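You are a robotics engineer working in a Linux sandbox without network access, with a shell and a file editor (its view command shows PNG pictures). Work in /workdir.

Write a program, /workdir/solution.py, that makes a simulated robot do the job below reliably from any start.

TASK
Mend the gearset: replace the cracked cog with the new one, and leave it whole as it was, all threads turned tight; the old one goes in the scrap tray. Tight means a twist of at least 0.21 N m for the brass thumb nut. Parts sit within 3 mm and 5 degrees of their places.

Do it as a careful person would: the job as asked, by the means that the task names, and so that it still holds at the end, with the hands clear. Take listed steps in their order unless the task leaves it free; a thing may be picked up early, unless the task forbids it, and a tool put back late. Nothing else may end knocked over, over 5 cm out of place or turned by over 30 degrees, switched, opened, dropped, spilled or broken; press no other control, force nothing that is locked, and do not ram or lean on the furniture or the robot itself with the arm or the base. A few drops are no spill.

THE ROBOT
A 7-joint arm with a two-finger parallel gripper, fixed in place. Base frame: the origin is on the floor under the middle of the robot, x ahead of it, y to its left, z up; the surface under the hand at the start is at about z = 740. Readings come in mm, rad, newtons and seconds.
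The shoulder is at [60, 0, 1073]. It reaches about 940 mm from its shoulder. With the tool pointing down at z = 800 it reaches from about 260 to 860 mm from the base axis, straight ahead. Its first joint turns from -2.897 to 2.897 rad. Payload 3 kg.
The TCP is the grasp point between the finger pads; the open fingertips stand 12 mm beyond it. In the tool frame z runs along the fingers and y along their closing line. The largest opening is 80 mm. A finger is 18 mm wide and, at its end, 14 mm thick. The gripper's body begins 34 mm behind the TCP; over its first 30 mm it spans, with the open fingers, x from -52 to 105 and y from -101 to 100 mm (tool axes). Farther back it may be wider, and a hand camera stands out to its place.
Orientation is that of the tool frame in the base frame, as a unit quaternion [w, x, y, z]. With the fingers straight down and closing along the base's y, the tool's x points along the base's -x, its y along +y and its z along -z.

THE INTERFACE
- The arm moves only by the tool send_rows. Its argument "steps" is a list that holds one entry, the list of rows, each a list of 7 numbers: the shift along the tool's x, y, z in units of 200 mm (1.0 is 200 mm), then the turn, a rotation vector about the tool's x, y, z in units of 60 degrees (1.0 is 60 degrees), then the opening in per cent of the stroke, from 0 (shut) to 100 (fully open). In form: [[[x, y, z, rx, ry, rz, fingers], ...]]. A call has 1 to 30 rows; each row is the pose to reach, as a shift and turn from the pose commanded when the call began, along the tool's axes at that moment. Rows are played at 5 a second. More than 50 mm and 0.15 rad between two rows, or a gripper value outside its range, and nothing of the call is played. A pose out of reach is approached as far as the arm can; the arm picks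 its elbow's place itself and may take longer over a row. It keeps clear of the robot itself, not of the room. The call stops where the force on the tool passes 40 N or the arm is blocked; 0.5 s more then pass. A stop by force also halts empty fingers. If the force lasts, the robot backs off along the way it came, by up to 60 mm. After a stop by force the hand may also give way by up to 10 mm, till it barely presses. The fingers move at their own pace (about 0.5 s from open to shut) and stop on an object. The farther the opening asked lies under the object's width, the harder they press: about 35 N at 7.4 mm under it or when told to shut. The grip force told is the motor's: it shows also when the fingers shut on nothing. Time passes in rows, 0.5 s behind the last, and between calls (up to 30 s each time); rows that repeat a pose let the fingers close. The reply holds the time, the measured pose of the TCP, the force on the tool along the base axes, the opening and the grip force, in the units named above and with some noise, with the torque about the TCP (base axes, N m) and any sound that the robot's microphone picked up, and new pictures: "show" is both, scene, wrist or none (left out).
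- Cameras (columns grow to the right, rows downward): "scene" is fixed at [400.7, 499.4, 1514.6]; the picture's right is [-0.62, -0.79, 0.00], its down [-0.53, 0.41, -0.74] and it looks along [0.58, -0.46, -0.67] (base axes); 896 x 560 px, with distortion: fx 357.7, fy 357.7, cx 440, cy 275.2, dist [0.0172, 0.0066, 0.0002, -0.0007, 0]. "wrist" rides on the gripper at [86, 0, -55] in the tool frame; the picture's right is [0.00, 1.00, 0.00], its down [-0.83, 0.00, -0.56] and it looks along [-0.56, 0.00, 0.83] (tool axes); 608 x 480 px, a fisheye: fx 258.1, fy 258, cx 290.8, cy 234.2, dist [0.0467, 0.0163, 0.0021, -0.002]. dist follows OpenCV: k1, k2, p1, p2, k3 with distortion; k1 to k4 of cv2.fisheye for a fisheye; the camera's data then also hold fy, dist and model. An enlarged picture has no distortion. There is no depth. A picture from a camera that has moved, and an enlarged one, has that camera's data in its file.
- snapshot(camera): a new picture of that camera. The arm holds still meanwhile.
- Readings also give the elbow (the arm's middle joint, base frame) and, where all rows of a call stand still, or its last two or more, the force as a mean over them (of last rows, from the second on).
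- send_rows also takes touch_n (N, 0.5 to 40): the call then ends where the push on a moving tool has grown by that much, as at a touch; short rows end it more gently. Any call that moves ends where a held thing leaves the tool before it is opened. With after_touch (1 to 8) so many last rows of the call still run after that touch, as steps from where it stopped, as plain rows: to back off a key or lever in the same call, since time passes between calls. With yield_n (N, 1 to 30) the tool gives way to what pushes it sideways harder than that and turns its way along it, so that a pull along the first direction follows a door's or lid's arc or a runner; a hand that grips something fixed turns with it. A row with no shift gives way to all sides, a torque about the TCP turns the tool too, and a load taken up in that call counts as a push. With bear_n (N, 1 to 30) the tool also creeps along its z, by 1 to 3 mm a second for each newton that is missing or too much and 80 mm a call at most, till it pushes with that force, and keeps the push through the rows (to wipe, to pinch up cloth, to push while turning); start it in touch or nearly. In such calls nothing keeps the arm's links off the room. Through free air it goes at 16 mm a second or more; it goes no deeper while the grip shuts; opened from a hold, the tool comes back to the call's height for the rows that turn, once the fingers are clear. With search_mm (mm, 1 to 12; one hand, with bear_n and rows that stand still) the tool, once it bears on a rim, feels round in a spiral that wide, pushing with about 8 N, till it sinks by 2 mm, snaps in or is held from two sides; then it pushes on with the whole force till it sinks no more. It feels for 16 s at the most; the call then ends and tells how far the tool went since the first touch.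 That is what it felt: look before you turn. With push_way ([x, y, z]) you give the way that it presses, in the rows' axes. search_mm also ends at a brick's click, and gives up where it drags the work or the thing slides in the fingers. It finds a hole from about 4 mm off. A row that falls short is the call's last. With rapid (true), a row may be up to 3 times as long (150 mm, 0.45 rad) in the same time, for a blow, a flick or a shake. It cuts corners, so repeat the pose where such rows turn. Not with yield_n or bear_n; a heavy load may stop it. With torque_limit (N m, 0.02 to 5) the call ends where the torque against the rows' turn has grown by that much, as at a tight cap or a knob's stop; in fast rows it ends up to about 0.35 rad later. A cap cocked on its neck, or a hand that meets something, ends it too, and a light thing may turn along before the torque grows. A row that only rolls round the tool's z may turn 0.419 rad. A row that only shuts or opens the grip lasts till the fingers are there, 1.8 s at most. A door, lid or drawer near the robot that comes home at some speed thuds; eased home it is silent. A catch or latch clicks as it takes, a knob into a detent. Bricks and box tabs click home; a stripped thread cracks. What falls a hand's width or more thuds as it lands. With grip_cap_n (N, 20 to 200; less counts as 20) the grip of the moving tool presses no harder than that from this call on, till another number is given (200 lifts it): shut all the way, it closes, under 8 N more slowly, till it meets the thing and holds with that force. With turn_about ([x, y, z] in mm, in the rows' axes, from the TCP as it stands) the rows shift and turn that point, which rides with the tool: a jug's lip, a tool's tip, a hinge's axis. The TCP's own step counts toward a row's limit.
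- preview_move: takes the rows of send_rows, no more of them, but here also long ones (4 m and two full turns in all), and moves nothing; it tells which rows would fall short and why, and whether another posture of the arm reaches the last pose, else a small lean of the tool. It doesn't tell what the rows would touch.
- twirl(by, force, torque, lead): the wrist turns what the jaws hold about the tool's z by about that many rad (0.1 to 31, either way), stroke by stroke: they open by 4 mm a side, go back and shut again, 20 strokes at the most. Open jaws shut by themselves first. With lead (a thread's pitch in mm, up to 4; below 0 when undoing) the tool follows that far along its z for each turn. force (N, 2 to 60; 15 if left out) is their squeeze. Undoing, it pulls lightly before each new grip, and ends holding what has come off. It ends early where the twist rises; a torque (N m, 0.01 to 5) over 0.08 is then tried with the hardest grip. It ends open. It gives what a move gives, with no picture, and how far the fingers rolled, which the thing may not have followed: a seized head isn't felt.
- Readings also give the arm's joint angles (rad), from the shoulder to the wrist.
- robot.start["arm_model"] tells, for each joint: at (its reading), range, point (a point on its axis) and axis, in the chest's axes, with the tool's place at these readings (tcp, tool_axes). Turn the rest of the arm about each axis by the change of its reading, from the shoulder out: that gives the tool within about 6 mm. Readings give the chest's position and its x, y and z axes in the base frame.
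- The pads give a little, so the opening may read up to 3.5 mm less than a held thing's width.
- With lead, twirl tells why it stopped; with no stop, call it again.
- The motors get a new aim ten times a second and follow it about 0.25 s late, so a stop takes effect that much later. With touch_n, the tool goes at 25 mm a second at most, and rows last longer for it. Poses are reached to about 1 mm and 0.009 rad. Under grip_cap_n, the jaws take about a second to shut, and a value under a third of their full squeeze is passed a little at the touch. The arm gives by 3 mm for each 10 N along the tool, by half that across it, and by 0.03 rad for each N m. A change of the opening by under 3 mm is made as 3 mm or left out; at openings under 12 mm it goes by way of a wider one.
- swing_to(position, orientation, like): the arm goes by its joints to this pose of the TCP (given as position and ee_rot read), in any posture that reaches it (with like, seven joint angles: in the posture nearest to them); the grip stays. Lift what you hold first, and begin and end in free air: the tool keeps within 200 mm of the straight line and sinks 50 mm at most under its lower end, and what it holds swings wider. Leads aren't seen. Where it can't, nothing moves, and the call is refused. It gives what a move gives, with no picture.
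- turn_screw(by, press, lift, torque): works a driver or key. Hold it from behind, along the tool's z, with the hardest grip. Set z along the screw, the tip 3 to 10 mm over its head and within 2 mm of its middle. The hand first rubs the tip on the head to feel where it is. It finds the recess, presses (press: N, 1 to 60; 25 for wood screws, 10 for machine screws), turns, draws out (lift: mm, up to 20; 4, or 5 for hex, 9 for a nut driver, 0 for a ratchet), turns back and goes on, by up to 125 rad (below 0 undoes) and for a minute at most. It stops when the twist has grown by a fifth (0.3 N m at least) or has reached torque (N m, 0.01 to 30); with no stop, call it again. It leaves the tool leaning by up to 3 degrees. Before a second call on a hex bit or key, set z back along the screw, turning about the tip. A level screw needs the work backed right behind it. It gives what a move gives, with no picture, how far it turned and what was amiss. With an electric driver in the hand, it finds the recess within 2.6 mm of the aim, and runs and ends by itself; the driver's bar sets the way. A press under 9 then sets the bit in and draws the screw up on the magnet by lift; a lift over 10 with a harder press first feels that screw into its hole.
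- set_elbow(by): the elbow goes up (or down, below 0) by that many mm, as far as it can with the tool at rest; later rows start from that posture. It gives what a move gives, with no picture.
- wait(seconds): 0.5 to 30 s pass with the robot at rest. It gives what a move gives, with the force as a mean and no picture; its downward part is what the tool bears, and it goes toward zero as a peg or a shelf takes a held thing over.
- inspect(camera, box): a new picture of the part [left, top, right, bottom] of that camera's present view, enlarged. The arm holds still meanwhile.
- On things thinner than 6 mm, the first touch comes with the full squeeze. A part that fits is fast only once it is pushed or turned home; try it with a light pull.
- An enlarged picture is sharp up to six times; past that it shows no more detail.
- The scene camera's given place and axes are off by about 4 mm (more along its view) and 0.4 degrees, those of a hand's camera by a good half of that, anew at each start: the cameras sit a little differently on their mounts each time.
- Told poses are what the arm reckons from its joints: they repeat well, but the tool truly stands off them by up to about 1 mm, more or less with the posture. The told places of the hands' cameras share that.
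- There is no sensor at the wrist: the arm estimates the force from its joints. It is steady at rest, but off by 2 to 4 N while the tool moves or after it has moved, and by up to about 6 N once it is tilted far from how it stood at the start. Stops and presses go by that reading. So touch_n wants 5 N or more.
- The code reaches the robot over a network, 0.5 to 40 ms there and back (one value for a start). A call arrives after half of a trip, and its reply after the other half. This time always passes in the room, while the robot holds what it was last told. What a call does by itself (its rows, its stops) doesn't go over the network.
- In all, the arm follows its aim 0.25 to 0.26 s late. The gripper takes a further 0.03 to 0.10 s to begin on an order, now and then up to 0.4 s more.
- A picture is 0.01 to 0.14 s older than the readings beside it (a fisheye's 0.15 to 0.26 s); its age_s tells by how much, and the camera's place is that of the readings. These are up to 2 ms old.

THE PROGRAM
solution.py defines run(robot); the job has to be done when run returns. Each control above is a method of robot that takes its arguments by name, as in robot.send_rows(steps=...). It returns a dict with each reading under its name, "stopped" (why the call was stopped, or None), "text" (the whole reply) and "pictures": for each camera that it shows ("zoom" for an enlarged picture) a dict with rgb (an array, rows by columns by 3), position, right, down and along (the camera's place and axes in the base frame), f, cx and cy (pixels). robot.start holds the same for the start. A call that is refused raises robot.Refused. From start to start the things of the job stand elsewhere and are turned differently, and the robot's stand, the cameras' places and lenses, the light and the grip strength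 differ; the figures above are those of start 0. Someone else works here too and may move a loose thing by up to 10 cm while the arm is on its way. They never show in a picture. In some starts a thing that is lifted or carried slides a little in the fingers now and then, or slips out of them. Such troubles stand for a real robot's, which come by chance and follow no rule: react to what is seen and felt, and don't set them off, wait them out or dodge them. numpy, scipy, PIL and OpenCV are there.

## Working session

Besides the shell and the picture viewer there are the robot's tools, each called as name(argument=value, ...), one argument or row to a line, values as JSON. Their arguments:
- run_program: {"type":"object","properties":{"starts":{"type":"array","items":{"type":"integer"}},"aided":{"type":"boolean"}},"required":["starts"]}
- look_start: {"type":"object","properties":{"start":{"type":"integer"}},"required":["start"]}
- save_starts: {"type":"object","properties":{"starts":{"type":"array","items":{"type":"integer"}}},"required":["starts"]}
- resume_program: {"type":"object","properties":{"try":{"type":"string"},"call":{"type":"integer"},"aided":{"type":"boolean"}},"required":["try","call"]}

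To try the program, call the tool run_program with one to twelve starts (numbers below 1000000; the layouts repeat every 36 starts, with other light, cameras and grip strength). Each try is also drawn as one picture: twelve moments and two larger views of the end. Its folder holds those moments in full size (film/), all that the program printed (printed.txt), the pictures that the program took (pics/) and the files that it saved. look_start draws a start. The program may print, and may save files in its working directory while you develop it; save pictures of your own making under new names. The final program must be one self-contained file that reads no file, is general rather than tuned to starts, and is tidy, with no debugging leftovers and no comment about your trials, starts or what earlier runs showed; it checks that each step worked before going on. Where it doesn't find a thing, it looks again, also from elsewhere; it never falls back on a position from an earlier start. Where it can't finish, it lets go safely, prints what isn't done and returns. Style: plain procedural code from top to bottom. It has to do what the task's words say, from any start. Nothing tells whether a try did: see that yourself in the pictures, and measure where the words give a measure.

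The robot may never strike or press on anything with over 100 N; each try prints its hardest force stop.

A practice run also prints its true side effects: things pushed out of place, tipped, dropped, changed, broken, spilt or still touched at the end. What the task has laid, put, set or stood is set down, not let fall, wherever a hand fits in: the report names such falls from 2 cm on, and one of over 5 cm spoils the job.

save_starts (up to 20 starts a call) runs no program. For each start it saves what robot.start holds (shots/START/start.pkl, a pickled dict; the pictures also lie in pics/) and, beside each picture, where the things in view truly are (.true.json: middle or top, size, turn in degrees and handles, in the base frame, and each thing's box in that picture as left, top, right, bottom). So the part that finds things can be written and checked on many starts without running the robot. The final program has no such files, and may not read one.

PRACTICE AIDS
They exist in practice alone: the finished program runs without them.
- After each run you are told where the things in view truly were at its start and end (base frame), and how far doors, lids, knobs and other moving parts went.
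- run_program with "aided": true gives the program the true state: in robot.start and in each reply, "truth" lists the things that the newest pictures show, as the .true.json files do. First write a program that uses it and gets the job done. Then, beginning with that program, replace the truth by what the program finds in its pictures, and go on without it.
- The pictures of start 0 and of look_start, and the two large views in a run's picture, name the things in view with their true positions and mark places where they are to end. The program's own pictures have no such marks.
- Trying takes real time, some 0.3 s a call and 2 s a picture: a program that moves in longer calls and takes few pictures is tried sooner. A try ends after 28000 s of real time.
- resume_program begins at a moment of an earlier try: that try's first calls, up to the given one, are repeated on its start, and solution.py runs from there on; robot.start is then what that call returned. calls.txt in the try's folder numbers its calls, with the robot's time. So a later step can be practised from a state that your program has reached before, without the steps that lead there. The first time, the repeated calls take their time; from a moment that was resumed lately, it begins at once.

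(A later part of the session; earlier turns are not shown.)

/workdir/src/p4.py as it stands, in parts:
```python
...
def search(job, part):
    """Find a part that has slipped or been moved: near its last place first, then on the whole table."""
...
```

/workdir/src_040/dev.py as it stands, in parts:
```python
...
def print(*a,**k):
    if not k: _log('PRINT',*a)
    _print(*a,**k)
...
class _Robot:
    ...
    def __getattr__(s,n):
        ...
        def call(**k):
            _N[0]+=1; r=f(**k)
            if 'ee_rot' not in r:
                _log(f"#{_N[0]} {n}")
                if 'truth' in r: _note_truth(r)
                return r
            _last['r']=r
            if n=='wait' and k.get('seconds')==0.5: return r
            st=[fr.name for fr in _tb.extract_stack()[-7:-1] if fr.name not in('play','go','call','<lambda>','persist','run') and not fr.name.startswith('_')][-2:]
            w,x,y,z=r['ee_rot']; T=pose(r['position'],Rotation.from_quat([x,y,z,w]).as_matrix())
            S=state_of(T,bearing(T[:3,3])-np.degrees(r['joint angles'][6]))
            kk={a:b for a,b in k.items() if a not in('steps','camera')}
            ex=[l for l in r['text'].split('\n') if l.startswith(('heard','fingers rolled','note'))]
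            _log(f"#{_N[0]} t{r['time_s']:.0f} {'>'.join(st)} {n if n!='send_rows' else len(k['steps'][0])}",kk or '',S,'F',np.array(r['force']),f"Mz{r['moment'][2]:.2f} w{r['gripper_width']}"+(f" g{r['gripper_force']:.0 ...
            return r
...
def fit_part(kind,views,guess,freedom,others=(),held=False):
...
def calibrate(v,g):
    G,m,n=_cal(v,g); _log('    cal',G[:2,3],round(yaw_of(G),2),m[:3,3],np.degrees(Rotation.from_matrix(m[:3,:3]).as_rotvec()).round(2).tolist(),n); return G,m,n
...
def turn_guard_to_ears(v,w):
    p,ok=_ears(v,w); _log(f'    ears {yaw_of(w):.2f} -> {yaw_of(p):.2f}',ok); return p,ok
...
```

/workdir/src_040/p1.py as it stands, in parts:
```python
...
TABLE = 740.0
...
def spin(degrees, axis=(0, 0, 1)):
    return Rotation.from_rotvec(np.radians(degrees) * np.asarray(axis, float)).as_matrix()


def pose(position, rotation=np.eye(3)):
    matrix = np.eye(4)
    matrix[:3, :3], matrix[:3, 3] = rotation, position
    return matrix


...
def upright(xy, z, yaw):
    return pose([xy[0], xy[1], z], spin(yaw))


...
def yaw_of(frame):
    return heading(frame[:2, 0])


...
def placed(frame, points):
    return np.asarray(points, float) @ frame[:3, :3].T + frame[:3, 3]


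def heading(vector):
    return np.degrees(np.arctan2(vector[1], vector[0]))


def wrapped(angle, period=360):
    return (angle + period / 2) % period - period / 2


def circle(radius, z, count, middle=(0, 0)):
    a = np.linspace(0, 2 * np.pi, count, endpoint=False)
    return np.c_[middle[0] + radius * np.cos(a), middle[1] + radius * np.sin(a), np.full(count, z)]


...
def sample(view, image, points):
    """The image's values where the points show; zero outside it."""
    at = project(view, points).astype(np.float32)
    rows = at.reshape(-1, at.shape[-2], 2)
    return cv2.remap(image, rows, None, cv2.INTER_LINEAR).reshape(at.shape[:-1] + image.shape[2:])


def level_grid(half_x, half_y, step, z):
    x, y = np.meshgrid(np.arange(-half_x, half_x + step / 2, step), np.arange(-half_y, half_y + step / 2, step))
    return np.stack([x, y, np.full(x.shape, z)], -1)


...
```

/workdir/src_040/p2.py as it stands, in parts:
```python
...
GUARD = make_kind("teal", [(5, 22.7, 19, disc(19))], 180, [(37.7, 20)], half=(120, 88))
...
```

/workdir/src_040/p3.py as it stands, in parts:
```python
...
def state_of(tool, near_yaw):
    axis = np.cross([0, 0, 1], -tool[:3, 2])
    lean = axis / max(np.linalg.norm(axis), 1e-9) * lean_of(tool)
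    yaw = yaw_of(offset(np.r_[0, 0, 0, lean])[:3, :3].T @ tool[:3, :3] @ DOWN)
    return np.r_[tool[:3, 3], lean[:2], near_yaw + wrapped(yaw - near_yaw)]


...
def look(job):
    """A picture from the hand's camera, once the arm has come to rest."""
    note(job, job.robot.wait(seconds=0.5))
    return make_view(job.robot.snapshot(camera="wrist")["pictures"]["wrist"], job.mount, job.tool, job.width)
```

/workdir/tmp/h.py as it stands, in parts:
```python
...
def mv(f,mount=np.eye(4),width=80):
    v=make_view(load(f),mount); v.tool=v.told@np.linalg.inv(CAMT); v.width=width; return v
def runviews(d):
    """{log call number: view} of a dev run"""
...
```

run_program(
  starts=[337,340,343,346,349,352,355,358,361,364,367,370],
  aided=false,
)

```text
start 337: the program ran to its end; ended at 967 s after 230 calls; force stops 0; side effects: none; picture: runs/041_start337/film.png
truly, at the start (base frame, mm): ring gear middle [635.0, 145.0, 762.0], turned -90.0 degrees; sun gear middle [635.0, 145.0, 792.0], turned -90.0 degrees; cog middle [645.0, 339.0, 756.0], turned -123.0 degrees; cog middle [657.0, 107.0, 770.0], turned -60.0 degrees; cog middle [657.0, 183.0, 770.0], turned 60.0 degrees; clear guard middle [635.0, 145.0, 801.0], turned -90.0 degrees; brass thumb nut middle [635.0, 249.0, 803.0], turned -90.0 degrees; brass thumb nut middle [635.0, 41.0, 803.0], turned -90.0 degrees; red hand knob middle [635.0, 145.0, 823.0], turned -90.0 degrees; cracked cog middle [591.0, 145.0, 770.0], turned -180.0 degrees; scrap tray top [666.0, -165.0, 744.0], turned -90.0 degrees
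truly, at the end (base frame, mm): ring gear middle [635.0, 145.0, 762.0], turned -90.0 degrees; sun gear middle [635.0, 145.0, 792.0], turned -89.0 degrees; cog middle [591.0, 145.0, 770.0], turned -100.0 degrees; cog middle [657.0, 107.0, 770.0], turned -60.0 degrees; cog middle [657.0, 183.0, 770.0], turned 60.0 degrees; clear guard middle [636.0, 146.0, 801.0], turned -90.0 degrees; brass thumb nut middle [635.0, 249.0, 803.0], turned -25.0 degrees; brass thumb nut middle [635.0, 41.0, 803.0], turned -24.0 degrees; red hand knob middle [635.0, 145.0, 823.0], turned -90.0 degrees; cracked cog middle [669.0, -165.0, 760.0], turned 140.0 degrees; scrap tray top [666.0, -165.0, 744.0], turned -90.0 degrees; leaflet middle [855.0, 141.0, 873.0], turned -93.0 degrees
The gearset is mended and the cracked cog is in the scrap tray.

start 340: the program ran to its end; ended at 1109 s after 267 calls; force stops 0; side effects: none; picture: runs/041_start340/film.png
truly, at the start (base frame, mm): ring gear middle [295.0, 665.0, 762.0], turned -180.0 degrees; sun gear middle [295.0, 665.0, 792.0], turned -180.0 degrees; cog middle [561.0, 549.0, 756.0], turned 18.0 degrees; cog middle [257.0, 643.0, 770.0], turned -150.0 degrees; cog middle [333.0, 643.0, 770.0], turned -30.0 degrees; clear guard middle [295.0, 665.0, 801.0], turned -180.0 degrees; brass thumb nut middle [399.0, 665.0, 803.0], turned -180.0 degrees; brass thumb nut middle [191.0, 665.0, 803.0], turned -180.0 degrees; red hand knob middle [295.0, 665.0, 823.0], turned -180.0 degrees; cracked cog middle [295.0, 709.0, 770.0], turned 90.0 degrees; scrap tray top [65.0, 637.0, 744.0], turned -148.0 degrees; scrap tray middle [65.0, 637.0, 755.0], turned -148.0 degrees
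truly, at the end (base frame, mm): ring gear middle [295.0, 665.0, 762.0], turned -180.0 degrees; sun gear middle [295.0, 665.0, 792.0], turned 180.0 degrees; cog middle [295.0, 709.0, 770.0], turned 49.0 degrees; cog middle [257.0, 643.0, 770.0], turned -150.0 degrees; cog middle [333.0, 643.0, 770.0], turned -30.0 degrees; clear guard middle [295.0, 665.0, 801.0], turned 180.0 degrees; brass thumb nut middle [399.0, 665.0, 803.0], turned 69.0 degrees; brass thumb nut middle [191.0, 665.0, 803.0], turned 63.0 degrees; red hand knob middle [295.0, 665.0, 823.0], turned 180.0 degrees; cracked cog middle [65.0, 637.0, 760.0], turned 58.0 degrees; scrap tray top [65.0, 638.0, 744.0], turned -148.0 degrees; leaflet middle [286.0, 436.0, 873.0], turned -179.0 degrees; scrap tray middle [65.0, 638.0, 755.0], turned -148.0 degrees
The gearset is mended and the cracked cog is in the scrap tray.

start 343: the program ran to its end; ended at 968 s after 231 calls; force stops 0; side effects: none; picture: runs/041_start343/film.png
truly, at the start (base frame, mm): ring gear middle [488.0, 622.0, 762.0], turned -45.0 degrees; sun gear middle [488.0, 622.0, 792.0], turned -45.0 degrees; cog middle [401.0, 386.0, 756.0], turned 126.0 degrees; cog middle [530.0, 611.0, 770.0], turned -15.0 degrees; cog middle [477.0, 665.0, 770.0], turned 105.0 degrees; clear guard middle [488.0, 622.0, 801.0], turned -45.0 degrees; brass thumb nut middle [414.0, 696.0, 803.0], turned -45.0 degrees; brass thumb nut middle [561.0, 549.0, 803.0], turned -45.0 degrees; red hand knob middle [488.0, 622.0, 823.0], turned -45.0 degrees; cracked cog middle [457.0, 591.0, 770.0], turned -135.0 degrees; scrap tray top [771.0, 384.0, 744.0], turned -78.0 degrees
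truly, at the end (base frame, mm): ring gear middle [488.0, 622.0, 762.0], turned -45.0 degrees; sun gear middle [488.0, 623.0, 792.0], turned -45.0 degrees; cog middle [457.0, 592.0, 770.0], turned 125.0 degrees; cog middle [530.0, 611.0, 770.0], turned -15.0 degrees; cog middle [477.0, 665.0, 770.0], turned 105.0 degrees; clear guard middle [488.0, 623.0, 801.0], turned -45.0 degrees; brass thumb nut middle [414.0, 696.0, 803.0], turned -4.0 degrees; brass thumb nut middle [561.0, 549.0, 803.0], turned -35.0 degrees; red hand knob middle [488.0, 623.0, 823.0], turned -44.0 degrees; cracked cog middle [766.0, 370.0, 760.0], turned -167.0 degrees; scrap tray top [771.0, 384.0, 744.0], turned -78.0 degrees; leaflet middle [649.0, 801.0, 873.0], turned -44.0 degrees
The gearset is mended and the cracked cog is in the scrap tray.

start 346: the program ran to its end; ended at 988 s after 234 calls; force stops 0; side effects: none; picture: runs/041_start346/film.png
truly, at the start (base frame, mm): ring gear middle [635.0, 245.0, 762.0], turned -90.0 degrees; sun gear middle [635.0, 245.0, 792.0], turned -90.0 degrees; cog middle [591.0, 516.0, 756.0], turned -166.0 degrees; cog middle [657.0, 207.0, 770.0], turned -60.0 degrees; cog middle [657.0, 283.0, 770.0], turned 60.0 degrees; clear guard middle [635.0, 245.0, 801.0], turned -90.0 degrees; brass thumb nut middle [635.0, 349.0, 803.0], turned -90.0 degrees; brass thumb nut middle [635.0, 141.0, 803.0], turned -90.0 degrees; red hand knob middle [635.0, 245.0, 823.0], turned -90.0 degrees; cracked cog middle [591.0, 245.0, 770.0], turned -180.0 degrees; scrap tray top [610.0, -41.0, 744.0], turned -75.0 degrees; scrap tray middle [610.0, -41.0, 755.0], turned -75.0 degrees
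truly, at the end (base frame, mm): ring gear middle [634.0, 244.0, 762.0], turned -89.0 degrees; sun gear middle [635.0, 245.0, 792.0], turned -92.0 degrees; cog middle [591.0, 245.0, 770.0], turned -158.0 degrees; cog middle [657.0, 207.0, 770.0], turned -59.0 degrees; cog middle [657.0, 283.0, 770.0], turned 62.0 degrees; clear guard middle [635.0, 245.0, 801.0], turned -90.0 degrees; brass thumb nut middle [635.0, 349.0, 803.0], turned -173.0 degrees; brass thumb nut middle [635.0, 141.0, 803.0], turned -86.0 degrees; red hand knob middle [635.0, 245.0, 823.0], turned -90.0 degrees; cracked cog middle [609.0, -42.0, 760.0], turned 141.0 degrees; scrap tray top [610.0, -41.0, 744.0], turned -75.0 degrees; leaflet middle [864.0, 221.0, 873.0], turned -85.0 degrees; scrap tray middle [610.0, -41.0, 755.0], turned -75.0 degrees
The gearset is mended and the cracked cog is in the scrap tray.

start 349: the program ran to its end; ended at 1240 s after 339 calls; force stops 0; side effects: none; picture: runs/041_start349/film.png
truly, at the start (base frame, mm): ring gear middle [685.0, 145.0, 762.0], turned -90.0 degrees; sun gear middle [685.0, 145.0, 792.0], turned -90.0 degrees; cog middle [545.0, 235.0, 756.0], turned -150.0 degrees; cog middle [707.0, 107.0, 770.0], turned -60.0 degrees; cog middle [707.0, 183.0, 770.0], turned 60.0 degrees; clear guard middle [685.0, 145.0, 801.0], turned -90.0 degrees; brass thumb nut middle [685.0, 249.0, 803.0], turned -90.0 degrees; brass thumb nut middle [685.0, 41.0, 803.0], turned -90.0 degrees; red hand knob middle [685.0, 145.0, 823.0], turned -90.0 degrees; cracked cog middle [641.0, 145.0, 770.0], turned -180.0 degrees; scrap tray top [799.0, -202.0, 744.0], turned -94.0 degrees
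truly, at the end (base frame, mm): ring gear middle [685.0, 145.0, 762.0], turned -90.0 degrees; sun gear middle [685.0, 145.0, 792.0], turned -90.0 degrees; cog middle [641.0, 145.0, 770.0], turned -141.0 degrees; cog middle [707.0, 107.0, 770.0], turned -60.0 degrees; cog middle [707.0, 183.0, 770.0], turned 60.0 degrees; clear guard middle [686.0, 145.0, 801.0], turned -90.0 degrees; brass thumb nut middle [685.0, 249.0, 803.0], turned -175.0 degrees; brass thumb nut middle [685.0, 41.0, 803.0], turned -53.0 degrees; red hand knob middle [685.0, 145.0, 823.0], turned -91.0 degrees; cracked cog middle [799.0, -201.0, 760.0], turned 140.0 degrees; scrap tray top [799.0, -202.0, 744.0], turned -94.0 degrees; leaflet middle [915.0, 139.0, 873.0], turned -82.0 degrees
Again: the nut left the fingers.
The gearset is mended and the cracked cog is in the scrap tray.

start 352: the program ran to its end; ended at 998 s after 249 calls; force stops 0; side effects: none; picture: runs/041_start352/film.png
truly, at the start (base frame, mm): ring gear middle [382.0, 658.0, 762.0], turned -45.0 degrees; sun gear middle [382.0, 658.0, 792.0], turned -45.0 degrees; cog middle [212.0, 792.0, 756.0], turned 171.0 degrees; cog middle [424.0, 646.0, 770.0], turned -15.0 degrees; cog middle [370.0, 700.0, 770.0], turned 105.0 degrees; clear guard middle [382.0, 658.0, 801.0], turned -45.0 degrees; brass thumb nut middle [308.0, 731.0, 803.0], turned -45.0 degrees; brass thumb nut middle [455.0, 584.0, 803.0], turned -45.0 degrees; red hand knob middle [382.0, 658.0, 823.0], turned -45.0 degrees; cracked cog middle [351.0, 627.0, 770.0], turned -135.0 degrees; scrap tray top [715.0, 513.0, 744.0], turned -39.0 degrees
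truly, at the end (base frame, mm): ring gear middle [381.0, 658.0, 762.0], turned -45.0 degrees; sun gear middle [382.0, 658.0, 792.0], turned -45.0 degrees; cog middle [351.0, 627.0, 770.0], turned 126.0 degrees; cog middle [424.0, 646.0, 770.0], turned -15.0 degrees; cog middle [370.0, 700.0, 770.0], turned 105.0 degrees; clear guard middle [383.0, 658.0, 801.0], turned -45.0 degrees; brass thumb nut middle [308.0, 731.0, 803.0], turned -10.0 degrees; brass thumb nut middle [455.0, 584.0, 803.0], turned -8.0 degrees; red hand knob middle [382.0, 658.0, 823.0], turned -45.0 degrees; cracked cog middle [720.0, 497.0, 760.0], turned -140.0 degrees; leaflet middle [543.0, 808.0, 873.0], turned -50.0 degrees
The gearset is mended and the cracked cog is in the scrap tray.

start 355: the program ran to its end; ended at 1002 s after 232 calls; force stops 0; side effects: none; picture: runs/041_start355/film.png
truly, at the start (base frame, mm): ring gear middle [453.0, 658.0, 762.0], turned -45.0 degrees; sun gear middle [453.0, 658.0, 792.0], turned -45.0 degrees; cog middle [269.0, 712.0, 756.0], turned 68.0 degrees; cog middle [495.0, 646.0, 770.0], turned -15.0 degrees; cog middle [441.0, 700.0, 770.0], turned 105.0 degrees; clear guard middle [453.0, 658.0, 801.0], turned -45.0 degrees; brass thumb nut middle [379.0, 731.0, 803.0], turned -45.0 degrees; brass thumb nut middle [526.0, 584.0, 803.0], turned -45.0 degrees; red hand knob middle [453.0, 658.0, 823.0], turned -45.0 degrees; cracked cog middle [421.0, 626.0, 770.0], turned -135.0 degrees; scrap tray top [605.0, 478.0, 744.0], turned -31.0 degrees; scrap tray middle [605.0, 478.0, 755.0], turned -31.0 degrees
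truly, at the end (base frame, mm): ring gear middle [452.0, 658.0, 762.0], turned -45.0 degrees; sun gear middle [453.0, 658.0, 792.0], turned -46.0 degrees; cog middle [422.0, 627.0, 770.0], turned 65.0 degrees; cog middle [495.0, 646.0, 770.0], turned -15.0 degrees; cog middle [441.0, 700.0, 770.0], turned 105.0 degrees; clear guard middle [452.0, 659.0, 801.0], turned -45.0 degrees; brass thumb nut middle [379.0, 731.0, 803.0], turned -42.0 degrees; brass thumb nut middle [526.0, 584.0, 803.0], turned -14.0 degrees; red hand knob middle [453.0, 658.0, 823.0], turned -45.0 degrees; cracked cog middle [605.0, 480.0, 760.0], turned -166.0 degrees; scrap tray top [605.0, 478.0, 744.0], turned -31.0 degrees; scrap tray middle [605.0, 478.0, 755.0], turned -31.0 degrees; leaflet middle [629.0, 832.0, 873.0], turned -46.0 degrees
The gearset is mended and the cracked cog is in the scrap tray.

start 358: the program ran to its end; ended at 974 s after 230 calls; force stops 0; side effects: none; picture: runs/041_start358/film.png
truly, at the start (base frame, mm): ring gear middle [453.0, 658.0, 762.0], turned -45.0 degrees; sun gear middle [453.0, 658.0, 792.0], turned -45.0 degrees; cog middle [349.0, 450.0, 756.0], turned 84.0 degrees; cog middle [495.0, 646.0, 770.0], turned -15.0 degrees; cog middle [441.0, 700.0, 770.0], turned 105.0 degrees; clear guard middle [453.0, 658.0, 801.0], turned -45.0 degrees; brass thumb nut middle [379.0, 731.0, 803.0], turned -45.0 degrees; brass thumb nut middle [526.0, 584.0, 803.0], turned -45.0 degrees; red hand knob middle [453.0, 658.0, 823.0], turned -45.0 degrees; cracked cog middle [421.0, 626.0, 770.0], turned -135.0 degrees; scrap tray top [722.0, 410.0, 744.0], turned -84.0 degrees
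truly, at the end (base frame, mm): ring gear middle [453.0, 658.0, 762.0], turned -45.0 degrees; sun gear middle [453.0, 658.0, 793.0], turned -46.0 degrees; cog middle [422.0, 626.0, 770.0], turned 125.0 degrees; cog middle [495.0, 646.0, 770.0], turned -15.0 degrees; cog middle [441.0, 700.0, 770.0], turned 105.0 degrees; clear guard middle [454.0, 658.0, 801.0], turned -45.0 degrees; brass thumb nut middle [379.0, 731.0, 803.0], turned 141.0 degrees; brass thumb nut middle [526.0, 584.0, 803.0], turned -10.0 degrees; red hand knob middle [453.0, 658.0, 823.0], turned -45.0 degrees; cracked cog middle [723.0, 410.0, 760.0], turned 142.0 degrees; scrap tray top [722.0, 410.0, 744.0], turned -84.0 degrees; leaflet middle [669.0, 809.0, 873.0], turned -44.0 degrees
The gearset is mended and the cracked cog is in the scrap tray.

start 361: the program ran to its end; ended at 1083 s after 281 calls; force stops 0; side effects: none; picture: runs/041_start361/film.png
truly, at the start (base frame, mm): ring gear middle [685.0, 145.0, 762.0], turned -90.0 degrees; sun gear middle [685.0, 145.0, 792.0], turned -90.0 degrees; cog middle [776.0, 357.0, 756.0], turned 156.0 degrees; cog middle [707.0, 107.0, 770.0], turned -60.0 degrees; cog middle [707.0, 183.0, 770.0], turned 60.0 degrees; clear guard middle [685.0, 145.0, 801.0], turned -90.0 degrees; brass thumb nut middle [685.0, 249.0, 803.0], turned -90.0 degrees; brass thumb nut middle [685.0, 41.0, 803.0], turned -90.0 degrees; red hand knob middle [685.0, 145.0, 823.0], turned -90.0 degrees; cracked cog middle [641.0, 145.0, 770.0], turned -180.0 degrees; scrap tray top [703.0, -59.0, 744.0], turned -96.0 degrees
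truly, at the end (base frame, mm): ring gear middle [685.0, 144.0, 762.0], turned -90.0 degrees; sun gear middle [685.0, 145.0, 792.0], turned -93.0 degrees; cog middle [641.0, 145.0, 770.0], turned 145.0 degrees; cog middle [707.0, 107.0, 770.0], turned -59.0 degrees; cog middle [707.0, 183.0, 770.0], turned 62.0 degrees; clear guard middle [686.0, 146.0, 801.0], turned -90.0 degrees; brass thumb nut middle [685.0, 249.0, 803.0], turned -61.0 degrees; brass thumb nut middle [685.0, 41.0, 803.0], turned -52.0 degrees; red hand knob middle [685.0, 145.0, 823.0], turned -89.0 degrees; cracked cog middle [704.0, -59.0, 760.0], turned 134.0 degrees; scrap tray top [703.0, -59.0, 744.0], turned -96.0 degrees; leaflet middle [930.0, 124.0, 873.0], turned -89.0 degrees; scrap tray middle [703.0, -59.0, 755.0], turned -96.0 degrees
The gearset is mended and the cracked cog is in the scrap tray.

start 364: the program ran to its end; ended at 1002 s after 231 calls; force stops 0; side effects: none; picture: runs/041_start364/film.png
truly, at the start (base frame, mm): ring gear middle [635.0, 145.0, 762.0], turned -90.0 degrees; sun gear middle [635.0, 145.0, 792.0], turned -90.0 degrees; cog middle [472.0, 273.0, 756.0], turned -14.0 degrees; cog middle [657.0, 107.0, 770.0], turned -60.0 degrees; cog middle [657.0, 183.0, 770.0], turned 60.0 degrees; clear guard middle [635.0, 145.0, 801.0], turned -90.0 degrees; brass thumb nut middle [635.0, 249.0, 803.0], turned -90.0 degrees; brass thumb nut middle [635.0, 41.0, 803.0], turned -90.0 degrees; red hand knob middle [635.0, 145.0, 823.0], turned -90.0 degrees; cracked cog middle [591.0, 145.0, 770.0], turned 180.0 degrees; scrap tray top [678.0, -203.0, 744.0], turned -110.0 degrees
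truly, at the end (base frame, mm): ring gear middle [635.0, 145.0, 762.0], turned -90.0 degrees; sun gear middle [635.0, 145.0, 792.0], turned -89.0 degrees; cog middle [591.0, 145.0, 770.0], turned 0.0 degrees; cog middle [657.0, 107.0, 770.0], turned -60.0 degrees; cog middle [657.0, 183.0, 770.0], turned 60.0 degrees; clear guard middle [636.0, 145.0, 801.0], turned -90.0 degrees; brass thumb nut middle [635.0, 249.0, 803.0], turned -24.0 degrees; brass thumb nut middle [635.0, 41.0, 803.0], turned -50.0 degrees; red hand knob middle [635.0, 145.0, 823.0], turned -90.0 degrees; cracked cog middle [678.0, -203.0, 760.0], turned 121.0 degrees; scrap tray top [678.0, -203.0, 744.0], turned -110.0 degrees; leaflet middle [860.0, 182.0, 873.0], turned -97.0 degrees
The gearset is mended and the cracked cog is in the scrap tray.

start 367: the program ran to its end; ended at 985 s after 231 calls; force stops 0; side effects: none; picture: runs/041_start367/film.png
truly, at the start (base frame, mm): ring gear middle [685.0, 95.0, 762.0], turned -90.0 degrees; sun gear middle [685.0, 95.0, 792.0], turned -90.0 degrees; cog middle [767.0, 324.0, 756.0], turned -6.0 degrees; cog middle [707.0, 57.0, 770.0], turned -60.0 degrees; cog middle [707.0, 133.0, 770.0], turned 60.0 degrees; clear guard middle [685.0, 95.0, 801.0], turned -90.0 degrees; brass thumb nut middle [685.0, 199.0, 803.0], turned -90.0 degrees; brass thumb nut middle [685.0, -9.0, 803.0], turned -90.0 degrees; red hand knob middle [685.0, 95.0, 823.0], turned -90.0 degrees; cracked cog middle [641.0, 95.0, 770.0], turned -180.0 degrees; scrap tray top [661.0, -194.0, 744.0], turned -52.0 degrees
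truly, at the end (base frame, mm): ring gear middle [685.0, 95.0, 762.0], turned -90.0 degrees; sun gear middle [685.0, 95.0, 792.0], turned -90.0 degrees; cog middle [641.0, 95.0, 770.0], turned 140.0 degrees; cog middle [707.0, 57.0, 770.0], turned -60.0 degrees; cog middle [707.0, 133.0, 770.0], turned 60.0 degrees; clear guard middle [686.0, 95.0, 801.0], turned -90.0 degrees; brass thumb nut middle [685.0, 199.0, 803.0], turned -27.0 degrees; brass thumb nut middle [685.0, -9.0, 803.0], turned 155.0 degrees; red hand knob middle [685.0, 95.0, 823.0], turned -90.0 degrees; cracked cog middle [662.0, -194.0, 760.0], turned 90.0 degrees; scrap tray top [661.0, -194.0, 744.0], turned -52.0 degrees; leaflet middle [923.0, 149.0, 873.0], turned -93.0 degrees; scrap tray middle [661.0, -194.0, 755.0], turned -52.0 degrees
The gearset is mended and the cracked cog is in the scrap tray.

start 370: the program ran to its end; ended at 1045 s after 263 calls; force stops 0; side effects: none; picture: runs/041_start370/film.png
truly, at the start (base frame, mm): ring gear middle [453.0, 658.0, 762.0], turned -45.0 degrees; sun gear middle [453.0, 658.0, 792.0], turned -45.0 degrees; cog middle [346.0, 569.0, 756.0], turned 46.0 degrees; cog middle [495.0, 646.0, 770.0], turned -15.0 degrees; cog middle [441.0, 700.0, 770.0], turned 105.0 degrees; clear guard middle [453.0, 658.0, 801.0], turned -45.0 degrees; brass thumb nut middle [379.0, 731.0, 803.0], turned -45.0 degrees; brass thumb nut middle [526.0, 584.0, 803.0], turned -45.0 degrees; red hand knob middle [453.0, 658.0, 823.0], turned -45.0 degrees; cracked cog middle [421.0, 626.0, 770.0], turned -135.0 degrees; scrap tray top [601.0, 438.0, 744.0], turned -37.0 degrees; scrap tray middle [601.0, 438.0, 755.0],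 turned -37.0 degrees
truly, at the end (base frame, mm): ring gear middle [453.0, 658.0, 762.0], turned -45.0 degrees; sun gear middle [453.0, 658.0, 792.0], turned -45.0 degrees; cog middle [422.0, 627.0, 770.0], turned 45.0 degrees; cog middle [495.0, 646.0, 770.0], turned -15.0 degrees; cog middle [441.0, 700.0, 770.0], turned 105.0 degrees; clear guard middle [453.0, 658.0, 801.0], turned -30.0 degrees; brass thumb nut middle [379.0, 731.0, 803.0], turned -47.0 degrees; brass thumb nut middle [526.0, 584.0, 803.0], turned 13.0 degrees; red hand knob middle [453.0, 658.0, 823.0], turned -45.0 degrees; cracked cog middle [601.0, 439.0, 760.0], turned -166.0 degrees; scrap tray top [601.0, 438.0, 744.0], turned -37.0 degrees; leaflet middle [632.0, 784.0, 873.0], turned -43.0 degrees; scrap tray middle [601.0, 438.0, 755.0], turned -37.0 degrees
Again: the nut left the fingers.
The gearset is mended and the cracked cog is in the scrap tray.
```

View /workdir/runs/041_start370/film.png

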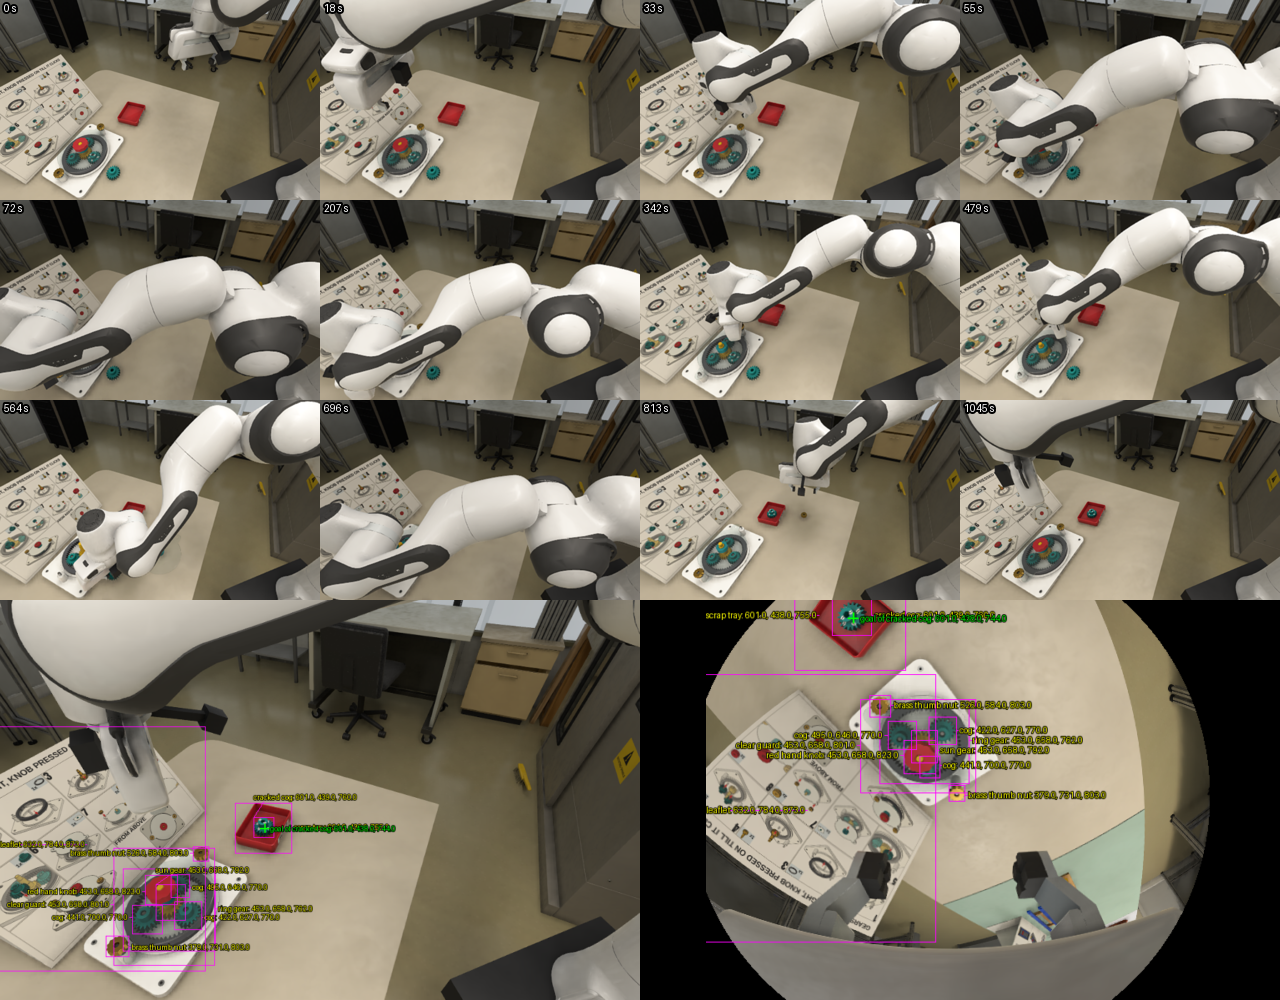

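```bash
cd /workdir; cat runs/041_start370/printed.txt; ls runs/041_start370/pics/*.png | xargs -n1 basename | tr '\n' ' '; echo; awk '{printf "%s:%s:%s ", $1,$2,$4}' runs/041_start370/calls.txt | sed 's/send_rows/r/g; s/snapshot/SNAP/g; s/wait/w/g'
```

```text
Again: the nut left the fingers.
The gearset is mended and the cracked cog is in the scrap tray.
000_scene.png 000_wrist.png 004_wrist.png 009_wrist.png 014_wrist.png 018_wrist.png 021_wrist.png 025_wrist.png 029_wrist.png 032_wrist.png 036_wrist.png 047_wrist.png 054_wrist.png 071_wrist.png 078_wrist.png 096_wrist.png 102_wrist.png 111_wrist.png 117_wrist.png 120_wrist.png 129_wrist.png 131_wrist.png 137_wrist.png 140_wrist.png 148_wrist.png 154_wrist.png 157_wrist.png 165_wrist.png 171_wrist.png 178_wrist.png 181_wrist.png 189_wrist.png 213_wrist.png 216_wrist.png 225_wrist.png 229_wrist.png 232_wrist.png 235_wrist.png 238_wrist.png 241_wrist.png 248_wrist.png 272_wrist.png 275_wrist.png 282_wrist.png 290_wrist.png 
1:1.1:r 2:3.8:r 3:4.8:w 4:4.8:SNAP 5:5.8:r 6:6.7:r 7:7.7:w 8:7.7:SNAP 9:12.6:r 10:14.9:r 11:15.9:w 12:15.9:SNAP 13:18.4:r 14:19.5:w 15:19.5:SNAP 16:22.1:r 17:23.2:w 18:23.2:SNAP 19:27.6:r 20:28.6:w 21:28.6:SNAP 22:32.4:r 23:33.4:w 24:33.4:SNAP 25:37.2:r 26:38.2:w 27:38.2:SNAP 28:41.7:r 29:42.8:w 30:42.8:SNAP 31:50.0:r 32:50.9:r 33:53.8:r 34:55.2:r 35:56.5:r 36:60.5:r 37:61.5:w 38:61.5:SNAP 39:63.2:r 40:66.1:r 41:67.0:r 42:68.1:r 43:69.1:w 44:69.1:SNAP 45:72.4:r 46:73.3:r 47:76.4:r 48:140.4:twirl 49:144.2:r 50:207.2:twirl 51:211.1:r 52:246.3:twirl 53:247.0:r 54:248.5:r 55:251.4:r 56:252.4:w 57:252.4:SNAP 58:253.6:r 59:256.7:r 60:257.6:r 61:258.7:r 62:259.7:w 63:259.7:SNAP 64:263.9:r 65:264.8:r 66:267.9:r 67:341.5:twirl 68:345.6:r 69:409.6:twirl 70:413.9:r 71:479.0:twirl 72:481.1:r 73:482.0:r 74:484.9:r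 75:486.4:r 76:490.8:r 77:491.8:w 78:491.8:SNAP 79:493.1:r 80:496.1:r 81:497.0:r 82:498.1:r 83:499.1:w 84:499.1:SNAP 85:503.3:r 86:504.2:r 87:507.3:r 88:508.2:r 89:510.5:r 90:514.8:r 91:515.8:w 92:515.8:SNAP 93:517.0:r 94:520.0:r 95:520.9:r 96:522.0:r 97:523.0:w 98:523.0:SNAP 99:526.1:r 100:527.1:w 101:527.1:SNAP 102:531.3:r 103:532.2:r 104:535.3:r 105:536.2:r 106:538.5:r 107:544.2:r 108:545.2:w 109:545.2:SNAP 110:547.0:w 111:547.1:SNAP 112:548.3:r 113:551.3:r 114:552.2:r 115:553.3:r 116:554.3:w 117:554.3:SNAP 118:557.8:r 119:558.8:w 120:558.8:SNAP 121:560.5:r 122:563.6:r 123:564.5:r 124:565.8:r 125:568.2:r 126:569.2:w 127:569.2:SNAP 128:571.1:r 129:574.9:r 130:576.0:r 131:577.1:r 132:578.1:w 133:578.1:SNAP 134:581.6:r 135:582.6:w 136:582.6:SNAP 137:584.1:r 138:587.0:r 139:587.9:r 140:589.2:r 141:593.8:r 142:594.8:w 143:594.8:SNAP 144:596.0:r 145:599.6:r 146:604.3:r 147:605.5:r 148:606.5:w 149:606.5:SNAP 150:611.2:r 151:612.2:r 152:613.3:r 153:614.4:r 154:615.1:r 155:616.1:w 156:616.1:SNAP 157:619.2:r 158:620.2:w 159:620.2:SNAP 160:621.9:r 161:625.0:r 162:626.5:r 163:627.8:r 164:630.8:r 165:631.8:w 166:631.8:SNAP 167:633.0:r 168:634.8:r 169:696.5:twirl 170:701.4:r 171:703.3:r 172:772.4:twirl 173:775.9:r 174:776.8:r 175:777.7:r 176:778.6:r 177:779.5:r 178:780.5:r 179:781.7:r 180:782.6:r 181:783.8:r 182:784.7:r 183:785.9:r 184:786.6:r 185:787.7:r 186:788.8:r 187:789.8:w 188:789.8:SNAP 189:794.4:r 190:795.4:w 191:795.4:SNAP 192:797.1:r 193:800.0:r 194:800.9:r 195:802.2:r 196:803.1:r 197:804.2:r 198:807.4:r 199:808.4:w 200:808.4:SNAP 201:813.2:r 202:814.2:w 203:814.2:SNAP 204:817.5:r 205:818.5:w 206:818.5:SNAP 207:823.3:r 208:824.3:w 209:824.3:SNAP 210:829.0:r 211:830.1:w 212:830.1:SNAP 213:839.4:r 214:840.4:w 215:840.4:SNAP 216:842.0:r 217:844.9:r 218:845.8:r 219:847.1:r 220:851.5:r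 221:852.5:w 222:852.5:SNAP 223:853.7:r 224:855.2:r 225:917.0:twirl 226:921.9:r 227:924.0:r 228:994.3:twirl 229:997.2:r 230:998.6:r 231:999.6:r 232:1000.3:r 233:1001.2:r 234:1002.6:r 235:1005.4:r 236:1006.3:r 237:1007.8:r 238:1008.7:r 239:1009.6:r 240:1010.5:r 241:1011.4:r 242:1012.5:r 243:1013.5:w 244:1013.6:SNAP 245:1017.4:r 246:1018.4:w 247:1018.4:SNAP 248:1019.8:r 249:1022.9:r 250:1024.3:r 251:1025.6:r 252:1029.6:r 253:1030.6:w 254:1030.6:SNAP 255:1032.3:r 256:1035.0:r 257:1037.9:r 258:1039.7:r 259:1040.8:r 260:1041.5:r 261:1042.5:w 262:1042.5:SNAP 263:1044.9:r 
```

```bash
cd /workdir && python3 - <<'EOF'
import cv2,numpy as np
ims=[cv2.imread(f'runs/041_start370/pics/{n}_wrist.png') for n in ('117','157','165','171','178','189')]
ims=[im[0:420,40:560] for im in ims]
cv2.imwrite('tmp/m370.png',np.vstack([np.hstack(ims[:3]),np.hstack(ims[3:])]))
EOF
cat tmp/smoke.py | head -20; cat runs/041_start370/pics/165_wrist.json | head -c 700
```

```text
# smoke test of solution.py with a fake robot that only moves (pictures = start pictures)
import pickle,os,numpy as np,runpy
from scipy.spatial.transform import Rotation as R
os.chdir('/workdir/tmp'); S=pickle.load(open('/workdir/shots/0/start.pkl','rb'))
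class Fake:
    class Refused(Exception): pass
    start=S; r=dict(S); n=0
    def send_rows(s,steps,**k):
        s.n+=1
        if s.n>12: raise KeyboardInterrupt
        w,x,y,z=s.r['ee_rot']; q=R.from_quat([x,y,z,w]); row=np.array(steps[0][-1]); p=np.array(s.r['position'])+q.apply(row[:3]*200); q=q*R.from_rotvec(row[3:6]*np.pi/3); x,y,z,w=q.as_quat()
        ja=list(s.r['joint angles']); ja[6]+=row[5]*np.pi/3
        s.r={**s.r,'position':list(p),'ee_rot':[w,x,y,z],'stopped':None,'joint angles':ja}; return s.r
    def wait(s,**k): return s.r
    def snapshot(s,**k): return {'pictures':S['pictures']}
try: runpy.run_path('/workdir/solution.py')['run'](Fake())
except KeyboardInterrupt: print('smoke ok')
{"position": [513.9, 717.5, 922.8], "right": [0.7073, -0.7069, -0.0067], "down": [-0.5869, -0.5924, 0.5518], "along": [-0.3941, -0.3864, -0.8339], "f": 258.1, "cx": 290.8, "cy": 234.2, "fy": 258.0, "dist": [0.0467, 0.0163, 0.0021, -0.002], "model": "fisheye", "age_s": 0.221}
```

View /workdir/tmp/m370.png

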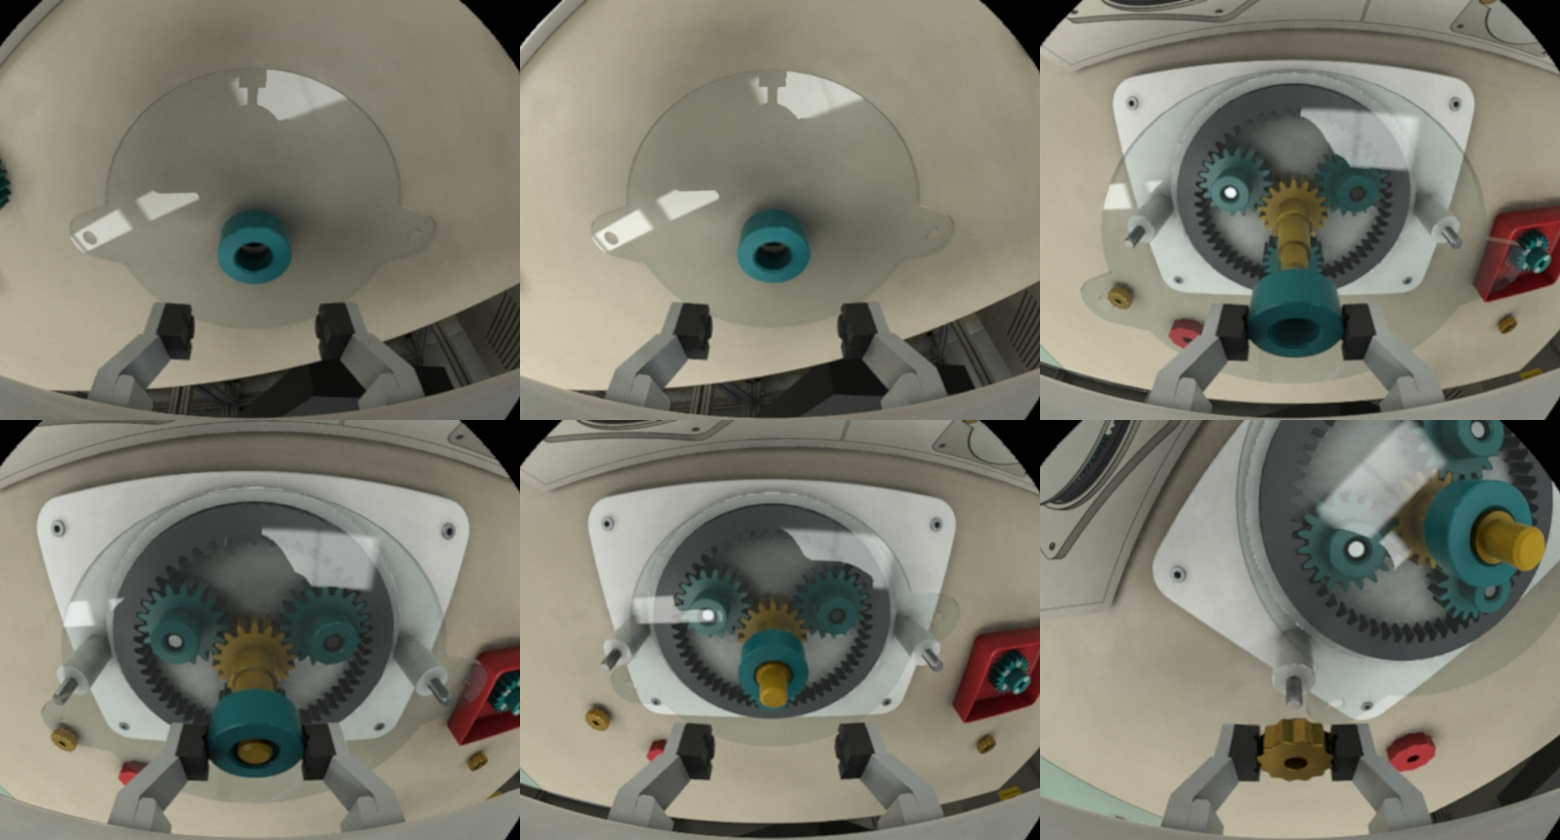

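```bash
cd /workdir && cat > tmp/t24.py <<'EOF'
exec(open('/workdir/tmp/h.py').read())
import os
w=lambda a:(a+90)%180-90
D=[]
for d in sorted(glob.glob('/workdir/runs/02[34]_*')+glob.glob('/workdir/runs/03[0-39]_*')):
    if not os.path.exists(d+'/log.txt'): continue
    L=open(d+'/log.txt').read().split('\n'); V,idx=runviews(d.split('/')[-1])
    for k,l in enumerate(L):
        if 'fit GUARD/held' not in l or 'dyaw' not in l: continue
        n=int([x for x in L[:k] if x.startswith('#')][-1].split()[0][1:])
        if n not in idx: continue
        v=V(n)
        p=np.array(re.search(r'x1 \[([^\]]*)\]',l).group(1).split(),float); tilt=float(re.search(r'tilt(\d+)/',l).group(1))
        if tilt<177: continue
        yaw=float(re.search(r' yaw(\S+)',l).group(1)); e0=w(float(re.search(r'dyaw(\S+)',l).group(1)))
        g=v.tool@pose(p,spin(yaw)@spin(180,(1,0,0)))
        nxt=[x for x in L[k:] if x.startswith('#')][:1]
        D.append((d[-12:],idx[n],g,e0,'bring_to' in ''.join(nxt)))
pickle.dump(D,open('/workdir/tmp/heldguard.pkl','wb'))
R={True:[],False:[]}
for name,a,g,e0,over in D:
    v=mv(*a); s,ok=turn_guard_to_ears(v,g); e=w(e0+yaw_of(s)-yaw_of(g)); R[over].append((e0,e,ok))
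    if abs(e)>1.2 or abs(e0)>1.5 or not ok: print(name,'over gearset' if over else 'table',round(e0,1),'->',round(e,1),ok)
for k,r in R.items(): r=np.array(r); print(k,len(r),'ok',r[:,2].sum(),'good',np.sum(np.abs(r[:,1])<1.2))
EOF
timeout 550 python3 tmp/t24.py
```

```text
/023_start10 over gearset -0.4 -> -1.5 True
/023_start16 table -1.7 -> -0.0 True
s/023_start8 over gearset -0.4 -> -12.6 True
/024_start11 over gearset 0.2 -> 3.2 True
/024_start12 table -82.2 -> 2.0 True
/024_start12 table 3.5 -> 0.5 True
/024_start14 over gearset 0.2 -> 3.4 True
/024_start15 table -83.0 -> 4.3 True
s/024_start2 over gearset 0.1 -> -1.3 True
s/024_start4 table 0.0 -> -1.7 True
/024_start44 table -0.5 -> -1.3 True
s/024_start5 table 0.1 -> -1.3 True
s/024_start5 over gearset -0.6 -> 3.1 True
/024_start52 over gearset 0.2 -> 1.6 True
s/024_start6 table -0.5 -> -1.4 True
s/024_start6 over gearset -0.3 -> 1.7 True
/030_start70 table 3.3 -> 2.3 True
/030_start70 over gearset 0.4 -> 4.7 True
/030_start90 over gearset 0.0 -> 2.4 True
031_start106 table 71.0 -> -0.5 True
031_start109 table -60.8 -> 52.8 False
031_start109 over gearset -0.2 -> -33.3 True
031_start139 over gearset 0.0 -> 18.7 True
032_start146 table 0.4 -> 1.8 True
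032_start146 over gearset 0.3 -> 1.6 True
032_start150 over gearset -0.2 -> -2.9 True
032_start152 table -18.3 -> 0.4 True
032_start171 table -0.5 -> -1.2 True
032_start174 over gearset 0.3 -> 3.9 True
032_start178 table -4.0 -> -2.5 True
033_start183 over gearset -0.2 -> -3.5 True
033_start185 over gearset -0.3 -> 3.8 True
033_start191 over gearset 0.1 -> -1.5 True
033_start194 over gearset 0.4 -> 4.8 True
033_start199 over gearset 0.0 -> 2.7 True
039_start182 over gearset -0.2 -> -2.9 True
039_start186 over gearset -0.5 -> -1.4 True
039_start191 over gearset 0.0 -> 3.6 True
039_start224 table -0.4 -> -1.6 True
True 57 ok 57.0 good 34
False 58 ok 57.0 good 46
```

```bash
cd /workdir && cat > tmp/t25.py <<'EOF'
exec(open('/workdir/tmp/h.py').read())
P='/workdir/runs/041_start370/pics/%s_wrist.png'
close=[mv(P%n) for n in('025','029','032','036')]
G,mount,n=calibrate(close,upright((453,658),0,-45)); print(G[:2,3],yaw_of(G),n)
for n_ in ('111','117','154','157','165','171','178'):
    v=mv(P%n_,mount,38); print(n_,state_of(v.tool,0))
for n_ in ('117','157'):
    v=mv(P%n_,mount,54); g=upright(v.tool[:2,3],TABLE,0); g,a=fit_part(GUARD,[v],g,[20,20,0,0,0,0]); g,ok=turn_guard_to_ears(v,g); print(n_,g[:3,3],yaw_of(g),a,ok,'rel tool',wrapped(yaw_of(g)-heading(v.tool[:2,1]),180))
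ims=[]
for n_ in ('111','165','171'):
    v=mv(P%n_,mount,38); g=upright(v.tool[:2,3],v.tool[2,3]-20,heading(v.tool[:2,1])); g,a=fit_part(GUARD,[v],g,[0,0,8,0,0,0],held=True); s,ok=turn_guard_to_ears(v,g)
    print(n_,'hang',v.tool[2,3]-g[2,3],a,'turn',wrapped(yaw_of(s)-yaw_of(g),180),ok)
    grid=placed(g,level_grid(135,100,0.4,2.5)); im=sample(v,v.rgb,grid); im=np.ascontiguousarray(im)
    for sx in(-1,1): cv2.circle(im,(int((135+sx*104)/0.4),250),int(16.7/0.4),(255,0,0),1)
    ims.append(im[100:400])
cv2.imwrite('/workdir/tmp/m370b.png',np.vstack(ims)[...,::-1])
EOF
python3 tmp/t25.py
```

```text
[452.46 657.4 ] -45.02956823562353 18
111 [ 367.26  379.85  795.5    -0.      0.   -159.14]
117 [ 366.85  379.8   808.8    -0.      0.   -158.66]
154 [ 421.2   626.01  830.45    0.      0.   -151.07]
157 [ 368.01  379.78  810.47   -0.      0.   -158.98]
165 [ 453.17  657.27  867.05    0.     -0.   -134.99]
171 [ 452.73  656.75  831.6    -0.      0.   -134.72]
178 [ 453.85  657.23  864.17    0.     -0.   -134.85]
117 [368.23 380.32 740.  ] -69.05933617889045 0.9374616799509503 True rel tool -0.4030602141829007
157 [368.41 380.3  740.  ] -69.10539419926135 0.9388836919239164 True rel tool -0.12496251979167994
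111 hang 20.62245637689682 0.9739368998628258 turn -0.9058502789138174 True
165 hang 25.95263701146348 0.926747311827957 turn 5.466175040012331 True
171 hang 25.42812422449981 0.962338593974175 turn 6.221434869846362 True
```

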